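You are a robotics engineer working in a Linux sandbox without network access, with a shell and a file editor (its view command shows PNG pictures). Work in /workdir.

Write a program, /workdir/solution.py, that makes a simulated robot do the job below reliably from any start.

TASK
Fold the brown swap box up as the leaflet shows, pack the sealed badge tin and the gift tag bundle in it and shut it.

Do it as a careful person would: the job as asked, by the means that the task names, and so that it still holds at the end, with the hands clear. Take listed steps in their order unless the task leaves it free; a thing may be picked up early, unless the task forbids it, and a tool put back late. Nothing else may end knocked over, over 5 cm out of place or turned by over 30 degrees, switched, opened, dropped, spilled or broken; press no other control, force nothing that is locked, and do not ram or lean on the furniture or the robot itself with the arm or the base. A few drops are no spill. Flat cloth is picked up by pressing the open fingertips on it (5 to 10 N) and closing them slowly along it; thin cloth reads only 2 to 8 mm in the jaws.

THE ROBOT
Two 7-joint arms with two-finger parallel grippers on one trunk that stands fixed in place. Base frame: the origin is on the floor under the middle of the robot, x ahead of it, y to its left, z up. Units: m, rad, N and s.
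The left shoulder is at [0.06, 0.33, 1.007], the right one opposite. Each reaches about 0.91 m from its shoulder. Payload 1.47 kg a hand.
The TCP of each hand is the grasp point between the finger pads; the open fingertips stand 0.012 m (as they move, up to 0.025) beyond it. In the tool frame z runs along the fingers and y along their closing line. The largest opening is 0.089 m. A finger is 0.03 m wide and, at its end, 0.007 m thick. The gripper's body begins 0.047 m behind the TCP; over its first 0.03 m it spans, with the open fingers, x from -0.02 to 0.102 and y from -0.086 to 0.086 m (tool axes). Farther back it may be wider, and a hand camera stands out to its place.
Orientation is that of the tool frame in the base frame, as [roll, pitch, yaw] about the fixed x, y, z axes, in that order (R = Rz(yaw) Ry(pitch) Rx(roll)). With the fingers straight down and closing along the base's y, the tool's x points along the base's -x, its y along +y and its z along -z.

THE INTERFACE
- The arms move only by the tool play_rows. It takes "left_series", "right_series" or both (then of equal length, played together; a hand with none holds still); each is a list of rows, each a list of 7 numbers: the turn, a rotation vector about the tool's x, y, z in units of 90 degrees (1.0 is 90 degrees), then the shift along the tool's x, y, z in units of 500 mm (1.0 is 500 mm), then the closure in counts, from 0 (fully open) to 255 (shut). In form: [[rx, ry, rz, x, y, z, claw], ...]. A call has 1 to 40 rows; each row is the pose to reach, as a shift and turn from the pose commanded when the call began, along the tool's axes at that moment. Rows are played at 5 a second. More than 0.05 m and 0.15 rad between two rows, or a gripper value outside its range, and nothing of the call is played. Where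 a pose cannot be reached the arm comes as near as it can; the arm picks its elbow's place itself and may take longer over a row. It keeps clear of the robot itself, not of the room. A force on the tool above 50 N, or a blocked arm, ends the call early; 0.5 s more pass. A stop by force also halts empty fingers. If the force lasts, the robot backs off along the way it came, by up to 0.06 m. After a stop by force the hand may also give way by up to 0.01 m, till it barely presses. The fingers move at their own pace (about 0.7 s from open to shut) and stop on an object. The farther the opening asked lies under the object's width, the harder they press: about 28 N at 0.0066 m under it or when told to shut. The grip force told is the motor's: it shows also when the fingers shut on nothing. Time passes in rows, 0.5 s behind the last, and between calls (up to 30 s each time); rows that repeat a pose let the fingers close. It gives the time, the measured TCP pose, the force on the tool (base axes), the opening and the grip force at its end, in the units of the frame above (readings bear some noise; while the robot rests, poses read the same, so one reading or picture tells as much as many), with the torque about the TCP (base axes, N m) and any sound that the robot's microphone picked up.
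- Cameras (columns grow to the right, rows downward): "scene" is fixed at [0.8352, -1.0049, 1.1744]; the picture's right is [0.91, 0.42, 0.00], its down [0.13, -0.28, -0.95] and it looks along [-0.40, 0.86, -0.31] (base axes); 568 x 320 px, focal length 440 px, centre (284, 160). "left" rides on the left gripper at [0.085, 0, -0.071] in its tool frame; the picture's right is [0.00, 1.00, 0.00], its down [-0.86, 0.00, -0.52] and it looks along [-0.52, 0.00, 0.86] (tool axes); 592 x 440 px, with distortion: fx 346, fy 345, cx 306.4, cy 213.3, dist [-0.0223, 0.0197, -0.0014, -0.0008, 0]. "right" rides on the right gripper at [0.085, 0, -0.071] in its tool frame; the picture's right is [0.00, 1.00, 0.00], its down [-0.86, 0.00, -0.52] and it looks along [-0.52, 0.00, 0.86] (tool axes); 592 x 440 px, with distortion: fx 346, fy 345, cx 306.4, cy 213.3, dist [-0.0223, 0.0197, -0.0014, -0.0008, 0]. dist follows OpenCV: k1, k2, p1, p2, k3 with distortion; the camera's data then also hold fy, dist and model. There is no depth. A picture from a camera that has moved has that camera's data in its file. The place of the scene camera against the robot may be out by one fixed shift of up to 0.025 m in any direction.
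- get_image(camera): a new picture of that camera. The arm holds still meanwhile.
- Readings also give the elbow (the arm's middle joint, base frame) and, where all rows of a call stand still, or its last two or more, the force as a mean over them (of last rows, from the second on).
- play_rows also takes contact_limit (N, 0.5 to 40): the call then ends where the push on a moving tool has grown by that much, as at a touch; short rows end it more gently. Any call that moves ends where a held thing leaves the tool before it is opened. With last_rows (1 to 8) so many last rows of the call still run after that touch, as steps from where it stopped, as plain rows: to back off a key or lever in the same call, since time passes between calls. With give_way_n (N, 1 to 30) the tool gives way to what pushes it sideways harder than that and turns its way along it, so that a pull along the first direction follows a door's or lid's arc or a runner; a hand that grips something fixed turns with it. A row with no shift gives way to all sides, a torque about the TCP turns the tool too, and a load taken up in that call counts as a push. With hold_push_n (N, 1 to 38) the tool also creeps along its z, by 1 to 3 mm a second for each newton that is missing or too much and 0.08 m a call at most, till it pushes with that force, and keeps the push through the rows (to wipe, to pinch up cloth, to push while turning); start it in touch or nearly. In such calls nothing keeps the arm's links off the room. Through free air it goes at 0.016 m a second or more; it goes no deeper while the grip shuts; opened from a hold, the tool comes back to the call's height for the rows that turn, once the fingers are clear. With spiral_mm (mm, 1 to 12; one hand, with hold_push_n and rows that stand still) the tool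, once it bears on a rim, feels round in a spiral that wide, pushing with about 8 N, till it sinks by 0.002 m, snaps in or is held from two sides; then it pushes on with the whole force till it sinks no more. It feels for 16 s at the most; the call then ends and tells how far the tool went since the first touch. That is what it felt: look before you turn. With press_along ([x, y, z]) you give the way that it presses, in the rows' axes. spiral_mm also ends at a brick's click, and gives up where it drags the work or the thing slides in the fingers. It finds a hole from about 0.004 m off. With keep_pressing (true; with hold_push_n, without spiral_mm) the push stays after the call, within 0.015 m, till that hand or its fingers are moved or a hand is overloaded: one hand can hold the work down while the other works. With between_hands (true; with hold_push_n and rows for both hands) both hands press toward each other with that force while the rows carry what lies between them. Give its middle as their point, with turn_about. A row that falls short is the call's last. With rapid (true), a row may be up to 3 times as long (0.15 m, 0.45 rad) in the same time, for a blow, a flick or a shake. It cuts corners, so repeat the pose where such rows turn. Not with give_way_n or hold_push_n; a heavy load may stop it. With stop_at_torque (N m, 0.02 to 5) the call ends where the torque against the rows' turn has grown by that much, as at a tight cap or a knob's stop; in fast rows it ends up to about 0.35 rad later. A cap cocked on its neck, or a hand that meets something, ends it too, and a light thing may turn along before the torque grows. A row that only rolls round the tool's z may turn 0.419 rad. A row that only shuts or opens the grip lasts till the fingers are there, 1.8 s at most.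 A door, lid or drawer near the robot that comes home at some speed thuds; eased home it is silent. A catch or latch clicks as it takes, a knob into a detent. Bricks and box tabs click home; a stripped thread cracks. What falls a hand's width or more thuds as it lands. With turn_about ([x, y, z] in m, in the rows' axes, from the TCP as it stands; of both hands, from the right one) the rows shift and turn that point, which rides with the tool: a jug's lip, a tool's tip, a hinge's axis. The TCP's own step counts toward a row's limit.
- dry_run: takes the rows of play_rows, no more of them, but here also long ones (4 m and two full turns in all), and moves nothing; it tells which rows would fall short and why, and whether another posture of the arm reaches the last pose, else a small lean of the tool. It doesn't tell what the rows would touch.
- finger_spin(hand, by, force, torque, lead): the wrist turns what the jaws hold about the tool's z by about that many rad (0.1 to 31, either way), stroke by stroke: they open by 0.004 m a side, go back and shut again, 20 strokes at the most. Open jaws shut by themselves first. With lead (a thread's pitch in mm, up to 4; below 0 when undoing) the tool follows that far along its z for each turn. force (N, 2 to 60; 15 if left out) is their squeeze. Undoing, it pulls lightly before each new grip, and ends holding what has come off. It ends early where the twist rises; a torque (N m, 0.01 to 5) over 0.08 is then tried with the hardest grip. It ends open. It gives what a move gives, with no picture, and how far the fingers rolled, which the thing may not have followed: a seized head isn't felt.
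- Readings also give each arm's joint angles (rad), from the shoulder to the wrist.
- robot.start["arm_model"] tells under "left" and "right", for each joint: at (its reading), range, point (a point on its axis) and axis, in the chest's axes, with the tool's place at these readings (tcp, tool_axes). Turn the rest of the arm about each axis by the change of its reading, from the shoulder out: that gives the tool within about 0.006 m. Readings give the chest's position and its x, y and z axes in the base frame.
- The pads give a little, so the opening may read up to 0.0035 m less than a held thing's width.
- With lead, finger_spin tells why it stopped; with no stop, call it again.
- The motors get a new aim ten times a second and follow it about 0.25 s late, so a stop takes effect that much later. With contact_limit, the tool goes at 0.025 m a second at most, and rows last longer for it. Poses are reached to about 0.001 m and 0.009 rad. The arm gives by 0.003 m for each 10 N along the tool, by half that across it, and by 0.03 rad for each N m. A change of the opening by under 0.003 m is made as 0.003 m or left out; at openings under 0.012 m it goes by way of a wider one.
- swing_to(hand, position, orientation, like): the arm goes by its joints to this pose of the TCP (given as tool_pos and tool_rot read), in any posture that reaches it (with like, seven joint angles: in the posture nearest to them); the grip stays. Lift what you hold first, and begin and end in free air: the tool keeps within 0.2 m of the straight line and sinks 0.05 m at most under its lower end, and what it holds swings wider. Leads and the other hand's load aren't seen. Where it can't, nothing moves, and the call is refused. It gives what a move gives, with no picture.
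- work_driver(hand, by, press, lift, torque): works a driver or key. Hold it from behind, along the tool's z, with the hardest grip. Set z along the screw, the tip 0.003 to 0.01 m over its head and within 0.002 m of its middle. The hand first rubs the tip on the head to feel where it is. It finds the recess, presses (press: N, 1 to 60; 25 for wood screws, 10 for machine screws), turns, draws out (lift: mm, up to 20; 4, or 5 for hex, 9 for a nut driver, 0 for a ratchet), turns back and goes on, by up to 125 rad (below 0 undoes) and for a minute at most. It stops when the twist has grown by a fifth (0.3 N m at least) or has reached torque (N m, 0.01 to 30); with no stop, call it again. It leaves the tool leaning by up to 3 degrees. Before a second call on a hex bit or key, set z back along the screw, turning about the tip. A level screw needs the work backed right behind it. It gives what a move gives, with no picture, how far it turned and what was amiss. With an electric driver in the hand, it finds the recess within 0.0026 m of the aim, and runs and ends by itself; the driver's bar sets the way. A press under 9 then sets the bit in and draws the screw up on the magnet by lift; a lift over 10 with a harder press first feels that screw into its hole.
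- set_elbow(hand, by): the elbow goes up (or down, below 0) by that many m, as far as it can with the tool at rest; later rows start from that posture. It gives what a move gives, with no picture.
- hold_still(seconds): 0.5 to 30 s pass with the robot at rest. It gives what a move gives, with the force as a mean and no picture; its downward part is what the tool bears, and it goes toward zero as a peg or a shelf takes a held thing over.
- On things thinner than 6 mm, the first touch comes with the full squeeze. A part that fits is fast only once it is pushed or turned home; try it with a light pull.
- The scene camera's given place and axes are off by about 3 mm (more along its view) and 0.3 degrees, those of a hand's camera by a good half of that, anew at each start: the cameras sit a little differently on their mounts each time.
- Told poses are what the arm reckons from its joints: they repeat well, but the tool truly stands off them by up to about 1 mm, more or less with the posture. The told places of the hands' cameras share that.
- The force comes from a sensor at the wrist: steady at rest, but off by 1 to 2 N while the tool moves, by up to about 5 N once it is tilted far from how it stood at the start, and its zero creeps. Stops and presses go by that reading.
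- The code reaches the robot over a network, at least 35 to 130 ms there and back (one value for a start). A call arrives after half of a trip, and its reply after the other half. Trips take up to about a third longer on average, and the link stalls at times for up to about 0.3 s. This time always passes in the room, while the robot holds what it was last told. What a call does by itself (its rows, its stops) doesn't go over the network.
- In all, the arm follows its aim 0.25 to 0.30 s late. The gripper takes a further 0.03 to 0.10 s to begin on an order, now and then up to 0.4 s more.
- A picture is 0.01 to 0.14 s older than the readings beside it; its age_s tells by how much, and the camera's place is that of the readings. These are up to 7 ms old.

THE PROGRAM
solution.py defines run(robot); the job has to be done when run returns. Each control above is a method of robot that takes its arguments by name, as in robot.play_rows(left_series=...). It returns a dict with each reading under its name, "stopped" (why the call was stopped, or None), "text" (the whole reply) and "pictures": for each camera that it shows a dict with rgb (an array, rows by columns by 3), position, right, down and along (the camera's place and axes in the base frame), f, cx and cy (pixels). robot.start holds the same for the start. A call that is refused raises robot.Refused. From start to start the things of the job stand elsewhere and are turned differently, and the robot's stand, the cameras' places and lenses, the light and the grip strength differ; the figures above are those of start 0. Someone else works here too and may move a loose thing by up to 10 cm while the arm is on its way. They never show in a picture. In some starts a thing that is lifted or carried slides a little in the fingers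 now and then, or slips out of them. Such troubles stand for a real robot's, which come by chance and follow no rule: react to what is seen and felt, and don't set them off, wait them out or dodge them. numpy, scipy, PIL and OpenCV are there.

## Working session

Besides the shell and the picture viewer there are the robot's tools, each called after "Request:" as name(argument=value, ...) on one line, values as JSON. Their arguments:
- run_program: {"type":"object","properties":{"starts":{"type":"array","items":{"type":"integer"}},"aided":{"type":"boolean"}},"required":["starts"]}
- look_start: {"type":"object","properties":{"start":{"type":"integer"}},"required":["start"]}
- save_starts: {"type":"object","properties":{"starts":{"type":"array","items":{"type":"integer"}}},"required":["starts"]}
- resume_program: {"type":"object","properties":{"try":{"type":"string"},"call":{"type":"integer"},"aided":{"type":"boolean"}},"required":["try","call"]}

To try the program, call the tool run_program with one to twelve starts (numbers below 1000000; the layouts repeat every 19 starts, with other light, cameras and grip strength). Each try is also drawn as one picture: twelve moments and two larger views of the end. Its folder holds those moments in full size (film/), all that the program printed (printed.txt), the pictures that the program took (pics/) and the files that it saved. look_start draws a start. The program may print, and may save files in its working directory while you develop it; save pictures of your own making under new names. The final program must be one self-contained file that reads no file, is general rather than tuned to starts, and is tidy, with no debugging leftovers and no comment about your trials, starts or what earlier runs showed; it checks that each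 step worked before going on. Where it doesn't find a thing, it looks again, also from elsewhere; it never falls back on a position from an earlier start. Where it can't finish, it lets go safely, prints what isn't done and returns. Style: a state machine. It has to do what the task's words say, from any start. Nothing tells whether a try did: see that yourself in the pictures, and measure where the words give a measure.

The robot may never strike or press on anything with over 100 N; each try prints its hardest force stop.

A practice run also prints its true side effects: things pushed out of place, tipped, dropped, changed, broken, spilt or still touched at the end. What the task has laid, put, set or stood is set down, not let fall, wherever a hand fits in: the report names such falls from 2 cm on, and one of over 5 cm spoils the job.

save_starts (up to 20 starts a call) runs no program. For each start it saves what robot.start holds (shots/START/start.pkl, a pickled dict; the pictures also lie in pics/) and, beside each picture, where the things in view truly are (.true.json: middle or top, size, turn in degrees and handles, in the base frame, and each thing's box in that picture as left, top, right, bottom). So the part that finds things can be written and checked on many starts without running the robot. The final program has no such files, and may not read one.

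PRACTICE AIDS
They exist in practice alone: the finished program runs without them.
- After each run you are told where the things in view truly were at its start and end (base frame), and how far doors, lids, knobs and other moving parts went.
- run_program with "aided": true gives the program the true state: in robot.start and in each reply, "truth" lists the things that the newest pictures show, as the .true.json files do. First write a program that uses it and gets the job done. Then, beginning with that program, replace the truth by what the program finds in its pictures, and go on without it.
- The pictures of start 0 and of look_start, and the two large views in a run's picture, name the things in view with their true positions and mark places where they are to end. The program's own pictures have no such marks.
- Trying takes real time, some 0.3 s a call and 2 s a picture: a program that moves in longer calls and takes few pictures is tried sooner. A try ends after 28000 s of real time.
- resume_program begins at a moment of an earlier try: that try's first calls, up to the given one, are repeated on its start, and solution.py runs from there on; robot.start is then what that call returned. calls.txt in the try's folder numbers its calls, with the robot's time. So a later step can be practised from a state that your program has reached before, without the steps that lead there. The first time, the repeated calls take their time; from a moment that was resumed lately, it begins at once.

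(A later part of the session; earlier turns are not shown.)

View /workdir/pics/s.png

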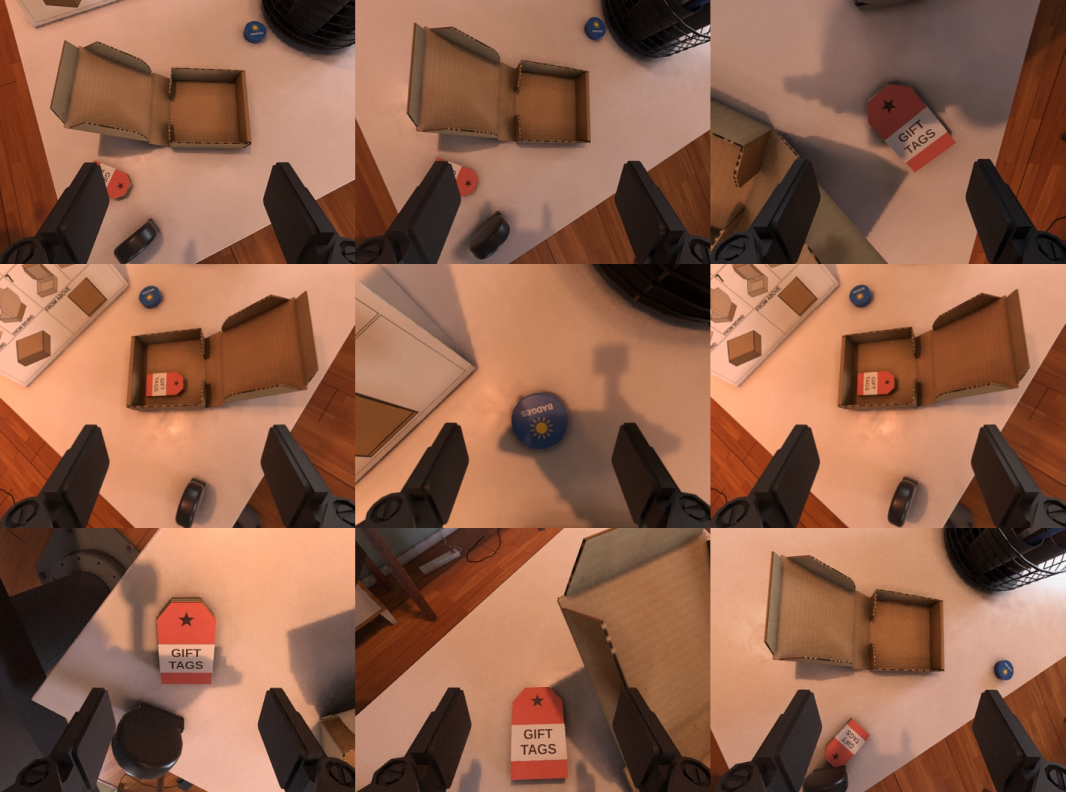

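```bash
cd /workdir/dev; wc -l src/*.py; cat build.sh; cat b.sh
```

```text
   74 src/p0_head.py
  106 src/p1_box.py
  213 src/p2_vision.py
  112 src/p3_room.py
  228 src/p4_arm.py
  148 src/p5_plan.py
  450 src/p6_moves.py
  387 src/p7_bench.py
  402 src/p8_job.py
 2120 total
#!/bin/bash
# build.sh [debug]
cd /workdir/dev
cat src/p*.py > ../solution.py
[ "$1" = debug ] && cat debug.py >> ../solution.py
python3 -m py_compile ../solution.py && wc -l ../solution.py
#!/bin/bash
# b.sh ["python config line"] [experiment file]
cd /workdir/dev
cat src/p*.py > ../solution.py
python3 - "$1" "$2" <<'P'
import sys
s=open('debug.py').read().replace('#CONFIG',sys.argv[1])
if sys.argv[2]: s=s.replace('#EXPERIMENT',open(sys.argv[2]).read())
open('../solution.py','a').write(s)
P
python3 -m py_compile ../solution.py && wc -l ../solution.py
```

```bash
cd /workdir/dev; cat src/p8*.py
```

```text
# ---------------------------------------------------------------- the job

Step = namedtuple("Step", "name plan work creases done")


def is_locked(box):
    return box["front"] > 80 and box["rim"] > 60


def steps():
    """The leaflet's steps, then the packing and the shutting. done tells from the box whether a step holds."""
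    def side(s):
        name = sided("side", s)
        return Step(f"fold the {'right' if s > 0 else 'left'} side up", partial(side_plan, s=s), partial(fold_side, s=s),
                    {name: span(0, 96)}, lambda box: box[name] > 50)

    def ears(end, name):
        names = [sided(name, s) for s in SIDES]
        return Step(f"fold the {name}s in", partial(ears_plan, end=end), partial(fold_ears, end=end),
                    {n: span(0, 90, 10) for n in names}, lambda box: all(box[n] > 60 for n in names))

    def wing(s):
        name = sided("wing", s)
        return Step(f"fold the {'right' if s > 0 else 'left'} wing", partial(wing_plan, s=s), partial(fold_wing, s=s),
                    {name: span(0, 102)}, lambda box: box[name] > 78)

    return [
        side(-1), side(1), ears(FRONT, "front ear"), ears(BACK, "back ear"),
        Step("raise the front wall", front_plan, lift_front, {"front": span(0, 66), "inner": span(0, 66)},
             lambda box: box["front"] > 25),
        Step("roll the inner wall in", lock_plan, lock_front, {}, is_locked),
        Step("press the tabs home", lambda hands, box: seat_plan(hands[FRONT]), seat_front, {}, None),
        Step("raise the back wall", back_plan, raise_back, {"back": span(0, 60, 4), "lid": span(0, 40, 4)},
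             lambda box: box["back"] > 24),
        wing(-1), wing(1),
        Step("fold the flap", flap_plan, fold_flap, {"lid": span(0, 40, 4), "flap": span(0, 90)},
             lambda box: box["flap"] > 30),
        Step("pack the tags", None, "tags", {}, None),
        Step("pack the tin", None, "tin", {}, None),
        Step("shut the lid", shut_plan, shut_lid, {"lid": span(2, 92, 3), "back": span(28, 88, 3), "flap": span(-24, 84)},
             lambda box: box["back"] + box["lid"] > 172),
    ]


class State(enum.Enum):
    SURVEY = enum.auto()
    ARRANGE = enum.auto()
    WORK = enum.auto()
    INSPECT = enum.auto()
    RECOVER = enum.auto()
    FINISH = enum.auto()
    END = enum.auto()


class Job(Bench):
    """Each state is a method that returns the next state."""

    MOST_TROUBLES = 7

    def __init__(self, robot):
        super().__init__(robot)
        self.todo = steps()
        self.hands, self.heading, self.slot_side = {}, 0, 1
        self.troubles = self.moves = self.setbacks = 0
        self.before, self.finished = None, False
        self.carrying = None
        self.packed = set()
        self.shunned = []

    def run(self):
        state = State.SURVEY
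        while state is not State.END:
            try:
                state = getattr(self, state.name.lower())()
            except Trouble as trouble:
                self.troubles += 1
                if isinstance(trouble, OutOfReach) and state is State.WORK:
                    self.shunned.append(self.box)
                print(f"Trying to {self.todo[0].name if self.todo else 'finish'}: {trouble}")
                state = State.RECOVER

    def overview(self):
        views = []
        for hand in HANDS:
            side = np.sign(SHOULDER[hand][1])
            self.parked.add(other(hand))
            self.fly(hand, camera_at(np.array([330, side * 360, 1310]), np.array([630, side * 220, 735]), -X))
            views.append(self.rig.view(hand))
        self.parked.clear()
        return views

    def spot_things(self, views, kinds):
        seen = {kind: thing for kind in kinds if (thing := spot_thing(self.eyes, views, kind))}
        self.things.update(seen)
        return set(seen)

    def survey(self):
        views = self.overview()
        box = self.eyes.search(views, Box(0.55, -0.1), 0.45, np.arange(0, 360, 5))
        self.box, match = self.eyes.fit(views, box, POSE_SLACK)
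        if match < 0.5:
            self.box = None
            raise Trouble("the blank is not to be seen")
        self.spot_things(views, KINDS)
        self.planner = Planner(Room(self.eyes, views, self.box, self.things.values()))
        for hand in HANDS:
            views += [self.picture(hand, self.middle(), aside, distance=410, tilt=22) for aside in (-50, 50)]
        self.box, _ = self.eyes.fit(views, self.box, POSE_SLACK, calibrate=True)
        self.spot_things(views, KINDS)
        self.planner = Planner(Room(self.eyes, views, self.box, self.things.values()))
        self.heading = 0 if cosd(self.box["yaw"]) > 0 else 180
        self.hands = dict(zip((BACK, FRONT), HANDS[::-1] if self.heading else HANDS))
        return State.ARRANGE

    def loose(self):
        return [thing for kind, thing in self.things.items() if kind not in self.packed]

    def support(self):
        """What has to lie over the table: the floor, and a finger's place beside each edge that is yet to be lifted."""
        flat = [n for n in ("side-", "side+", "inner") if self.box[n] < 15]
        return np.vstack([CORNERS[name] + 22 * PANELS[name].outward for name in ["floor", *flat]]) * [1, 1, 0]

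    def arrange(self):
        """Make room for the next step: put the things aside and slide the box to where the arms work well."""
        step = self.todo[0]
        if step.plan is None or self.moves >= 4:
            return State.WORK
        plans = [s.plan(self.hands, self.box) for s in self.todo if s.plan]
        goal = self.planner.place(self.box, plans, self.support(), self.loose(), self.heading, self.shunned)
        swept = np.vstack([box.cloud() for box in between(self.box, goal or self.box)])
        for thing in self.loose():
            bother = (self.planner.choose(plans[0], goal or self.box, thing.balls)[0]
                      - self.planner.choose(plans[0], goal or self.box)[0])
            if thing.gap(swept) < 0.02 or bother > 2:
                self.moves += 1
                self.put_aside(thing.kind, swept)
                return State.INSPECT
        if not goal:
            return State.WORK
        self.moves += 1
        (self.slide if max(self.box["side-"], self.box["side+"]) > 50 else self.drag)(goal)
        return State.INSPECT

    def drag(self, goal):
        """Slide the blank with both hands pressing on it, far enough apart to turn it."""
        options = []
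        for hand in HANDS:
            rated = [(self.planner.choose(way, BASE)[0], way) for way in drag_ways(hand, self.box, goal)]
            options.append([(cost, way, arm_balls(hand, way.legs["slide"][::4])[..., :3])
                            for cost, way in sorted(rated, key=lambda r: r[0])[:50]])

        def cost(pair):
            (cost_a, a, balls_a), (cost_b, b, balls_b) = pair
            return (cost_a + cost_b + excess(-norm(a.spot - b.spot), -260, 35)
                    + excess(-arms_gap(balls_a, balls_b).min(), -0.06, 0.008))

        pair = min(itertools.product(*options), key=cost)
        if cost(pair) > 100:
            raise Trouble("the hands cannot both reach the blank")
        rig, paths = self.rig, {way.hand: way.legs["slide"] for _, way, _ in pair}
        for hand, path in paths.items():
            self.fly(hand, path[0])
            self.busy.add(hand)
            rig.go(hand, shifted(path[0], 8 * Z))
            rig.go(hand, shifted(path[0], -12 * Z), step=3, contact_limit=4)
            paths[hand] = [pose._replace(p=pose.p + rig.aim[hand].p - path[0].p) for pose in path[:1] * 4 + path]
        rig.play(paths, step=12, spin=5, hold_push_n=7)
        self.box = goal
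        for hand in HANDS:
            self.let_up(hand)

    def slide(self, goal):
        way = self.choose(slide_ways(self.box, goal), BASE)
        self.grip_wall(way.grip)
        self.rig.go(way.hand, *way.legs["slide"], step=15, spin=5)
        self.box = goal
        self.release_wall(way.hand)

    def work(self):
        step = self.todo[0]
        self.before = {name: self.box[name] for name in HINGES}
        if step.plan:
            loose = np.vstack([np.zeros((0, 4))] + [thing.balls for thing in self.loose()])
            step.work(self, self.choose(step.plan(self.hands, self.box), self.box, loose, 200))
        else:
            self.pack(step.work)
        self.finished = True
        return State.INSPECT

    def inspect(self):
        """Look at the box with both hands off it, and go on to the next step if this one holds."""
        step = self.todo[0]
        views = [self.picture(hand, self.middle()) for hand in sorted(HANDS, key=lambda h: h in self.parked)]
        shutting = step.work is shut_lid
        guesses = [self.before] * bool(self.before) + [SPRUNG] * int(self.box["rim"] > 20) + AJAR * shutting
        self.measure(views, step.creases if self.before else {}, guesses)
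        seen = self.spot_things(views, KINDS)
        finished, self.finished, self.before = self.finished, False, None
        undone = [kind for kind in seen & self.packed if not self.is_packed(kind)]
        if "front" in self.fixed and not is_locked(self.box):
            self.fixed = {"rim"}
            undone += [lock_front, seat_front]
        if shutting and self.box["flap"] < 30 and not step.done(self.box):
            undone.append(fold_flap)
        if undone:
            self.todo[:0] = [s for s in steps() if s.work in undone]
            self.setbacks += 1
            return State.ARRANGE if self.setbacks < 5 else State.FINISH
        if step.plan is None:
            held = self.is_packed(step.work)
        else:
            held = step.done(self.box) if step.done else finished
        if held:
            self.todo.pop(0)
            self.troubles, self.moves, self.shunned = 0, 0, []
        elif finished and step.plan:
            self.troubles += 1
            print(f"The try to {step.name} did not hold.")
        if not self.todo or self.troubles > self.MOST_TROUBLES:
            return State.FINISH
        return State.ARRANGE

    def recover(self):
        if self.troubles > self.MOST_TROUBLES + 3:
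            return State.FINISH
        if self.carrying:
            self.set_down(self.carrying)
        for hand in sorted(HANDS, key=lambda h: h in self.busy):
            with contextlib.suppress(Trouble):
                self.withdraw(hand)
        if self.troubles > self.MOST_TROUBLES or not self.todo:
            return State.FINISH
        return State.INSPECT if self.hands else State.SURVEY

    def finish(self):
        for hand in HANDS:
            with contextlib.suppress(Trouble):
                self.park(hand)
        if self.todo:
            print("Not done: " + "; ".join(step.name for step in self.todo) + ".")
        else:
            print("The box is folded, packed and shut.")
        return State.END

    # the tin and the tags

    def is_packed(self, kind):
        """Whether a thing lies in the box, out of the way of the lid's wings and flap and of the other thing."""
        thing = self.things.get(kind)
        inside = thing and (np.abs(self.box.to_box(thing.balls[:, :3])[:, :2]) + thing.balls[:, 3:] * 1000
                            < (71, 64)).all()
        if inside and kind == "tags" and "tin" not in self.packed:
            self.slot_side = np.sign(self.box.to_box(thing.origin)[0])
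            inside = thing.gap(slots("tin", self.box, self.slot_side)[0].origin[None]) > 0.022
        (self.packed.add if inside else self.packed.discard)(kind)
        return inside

    def locate(self, kind):
        """Where a thing lies now; if it is not where it was, it is looked for all over the table."""
        if kind not in self.things:
            self.spot_things(self.overview(), [kind])
        for hand, x, y in (("left", 0.5, 0.3), ("right", 0.5, -0.3), ("left", 0.75, 0.1), ("right", 0.75, -0.2),
                           ("right", 0.55, -0.6), ("left", 0.55, 0.55)):
            if kind not in self.things:
                self.spot_things([self.picture(hand, np.array([x, y, TABLE_Z]), distance=500, tilt=35)], [kind])
        if kind not in self.things:
            raise Trouble(f"the {kind} cannot be seen")
        return self.things[kind]

    def around(self, kind):
        return np.vstack([box_balls(self.box)] + [t.balls for k, t in self.things.items() if k != kind])

    def best_transfer(self, kind, goals, penalties, tilts):
        """The cheapest grasp that suits both the thing and one of its goals: cost, way, the thing's frame, goal."""
        thing = self.locate(kind)
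        starts = [thing._replace(yaw=thing.yaw + a) for a in range(0, 360, 180 if kind == "tags" else 15)]
        options = []
        for hand, tilt in itertools.product(HANDS, tilts):
            way = grasp_way(hand, kind, tilt)
            pick = self.planner.cost(way, *frames(starts), self.around(kind))
            put = self.planner.cost(way, *frames(goals)) + penalties - way.bias
            options.append((pick.min() + put.min(), way, starts[pick.argmin()], goals[put.argmin()]))
        return min(options, key=lambda option: option[0])

    def put_aside(self, kind, keep_clear, hands=HANDS):
        """Set a thing down on bare table, away from the box but handy for these hands."""
        thing, room = self.locate(kind), self.planner.room
        spots = np.mgrid[0.26:0.76:0.025, -0.6:0.6:0.025, TABLE_Z:TABLE_Z + 0.001:1].reshape(3, -1).T
        spots = spots[(room.on_table(spots) > 0.07) & (room.clearance(spots + 0.02 * Z) > 0.075)]
        taken = np.vstack([keep_clear[::9]] + [t.balls[:, :3] for k, t in self.things.items() if k != kind])
        gap = norm((spots[:, None] - taken)[..., :2]).min(1)
        reach = np.min([norm((spots - SHOULDER[hand])[:, :2]) for hand in hands], 0)
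        penalty = (excess(-gap, -0.14, 0.025) + excess(-gap, -0.08, 0.005) + excess(reach, 0.58, 0.03)
                   + 8 * norm(spots - thing.origin) + 4 * norm(spots - self.box.origin))
        best = np.argsort(penalty)[:40]
        if not len(best):
            raise Trouble("there is no bare place on the table")
        yaws = np.arange(0, 360, 30)
        goals = [Thing(kind, spots[i], yaw) for i in best for yaw in yaws]
        self.transfer(*self.best_transfer(kind, goals, np.repeat(penalty[best], len(yaws)), (0, -15, 15, 30, 45, 58)))

    def nudge(self, thing, goal):
        twist = wrap(2 * (goal.yaw - thing.yaw)) / 2 if thing.kind == "tags" else 0
        plan = nudge_plan(self.hands, self.box.to_box(thing.origin), self.box.to_box(goal.origin), twist)
        hold, way = self.choose(plan, self.box, limit=200)
        self.hold(hold, 14)
        self.approach(way, "over")
        self.follow(way, "down", 3, contact_limit=3)
        self.rig.push(way.hand, 6, -Z, self.leg(way, "slide"), step=2, spin=3)
        self.things[thing.kind] = goal
        self.let_up(way.hand)
        self.park(way.hand)
        self.let_up(hold.hand)

    def pack(self, kind):
        x, y, _ = self.box.to_box(self.locate(kind).origin)
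        inside = max(abs(x), abs(y)) < HALF
        if not self.packed:
            self.slot_side = 1 if x > (0 if inside else self.box.to_box(self.locate("tin").origin)[0]) else -1
        goals = slots(kind, self.box, self.slot_side)
        if inside:
            self.troubles += 1
            return self.nudge(self.things[kind], goals[0])
        option = self.best_transfer(kind, goals, 0, (0, -12, 12))
        if option[0] < (12 if self.moves < 2 else 60):
            return self.transfer(*option)
        self.moves += 1
        self.troubles += self.moves > 2
        ease = {hand: self.planner.cost(grasp_way(hand, kind, 0), *frames(goals)).min() for hand in HANDS}
        self.put_aside(kind, self.box.cloud(), [hand for hand in HANDS if ease[hand] < min(ease.values()) + 5])

    def sight(self, view, thing, floor_z):
        """The thing as a picture shows it, turned as near as can be to how it was thought to lie."""
        seen = spot_thing(self.eyes, [view], thing.kind, floor_z)
        twist = seen and (wrap(2 * (seen.yaw - thing.yaw)) / 2 if thing.kind == "tags" else 0)
        return seen and seen._replace(yaw=thing.yaw + twist)

    def transfer(self, cost, way, thing, goal):
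        rig, hand, kind = self.rig, way.hand, thing.kind
        if cost > 80:
            raise Trouble(f"the {kind} cannot be reached")
        self.fly(hand, in_base(thing, way.legs["over"][0]))
        rig.go(hand, in_base(thing, way.legs["over"][0]))
        seen = self.sight(rig.view(hand), thing, thing.origin[2])
        if not seen:
            del self.things[kind]
            raise Trouble(f"the {kind} is gone from its place")
        self.things[kind] = seen
        if norm(seen.origin - thing.origin) < 0.02 and abs(seen.yaw - thing.yaw) < 15:
            self.take(way, seen)
            self.carry(way, seen, goal)

    def take(self, way, thing):
        rig, hand, width = self.rig, way.hand, KINDS[thing.kind].width
        *above, low = (in_base(thing, pose) for pose in way.legs["down"])
        rig.go(hand, *above)
        if rig.go(hand, low, step=5, contact_limit=6) and rig.aim[hand].p[2] > low.p[2] + 0.006:
            raise Trouble(f"the fingers landed on something beside the {thing.kind}")
        if abs(rig.grip(hand, width - 7) - (width - 1.5)) > 3.5:
            raise Trouble(f"the fingers missed the {thing.kind}")
        self.carrying = hand

    def carry(self, way, thing, goal):
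        """Carry a thing to its goal, and back again if the goal is not as it was."""
        rig, hand = self.rig, way.hand
        route = self.choose(carry_ways(way, thing, goal, self.box, self.planner.room), BASE, limit=np.inf)
        path = [pose._replace(width=rig.aim[hand].width) for pose in route.legs["carry"]]
        rig.go(hand, *path, step=20, spin=6, carrying=True)
        view = rig.view(hand)
        held = self.sight(view, goal, route.heights[-1])
        if held and norm((held.origin - goal.origin)[:2]) < 0.04:
            p, R, width = rig.aim[hand]
            twist = turn(Z, goal.yaw - held.yaw)
            rig.go(hand, Pose(goal.origin * [1, 1, 0] + held.origin * Z + twist @ (p - held.origin), twist @ R, width),
                   carrying=True)
        if rig.pose(hand).width < KINDS[thing.kind].width - 5.5:
            raise Trouble(f"the {thing.kind} slipped out")
        above = rig.aim[hand]
        low = shifted(above, (goal.origin[2] + 0.012 - route.heights[-1]) * 1000 * Z)
        if self.eyes.agreement(view, self.box) < 0.6 or rig.go(hand, low, step=5, carrying=True, contact_limit=5):
            rig.go(hand, above, *path[::-1], step=20, spin=6, carrying=True)
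            raise Trouble(f"the place for the {thing.kind} is not as it was")
        self.things[thing.kind] = goal
        self.set_down(hand)

    def set_down(self, hand):
        """Lower what the hand carries until it rests, then let go."""
        rig, self.carrying = self.rig, None
        if rig.pose(hand).width > rig.aim[hand].width + 2:
            rig.go(hand, shifted(rig.aim[hand], (TABLE_Z + 0.008 - rig.aim[hand].p[2]) * 1000 * Z), step=3, contact_limit=4)
            rig.grip(hand, rig.pose(hand).width + 14)
        self.let_up(hand)


def frames(things):
    return np.array([t.origin for t in things]), turn(Z, [t.yaw for t in things])


def run(robot):
    Job(robot).run()
```

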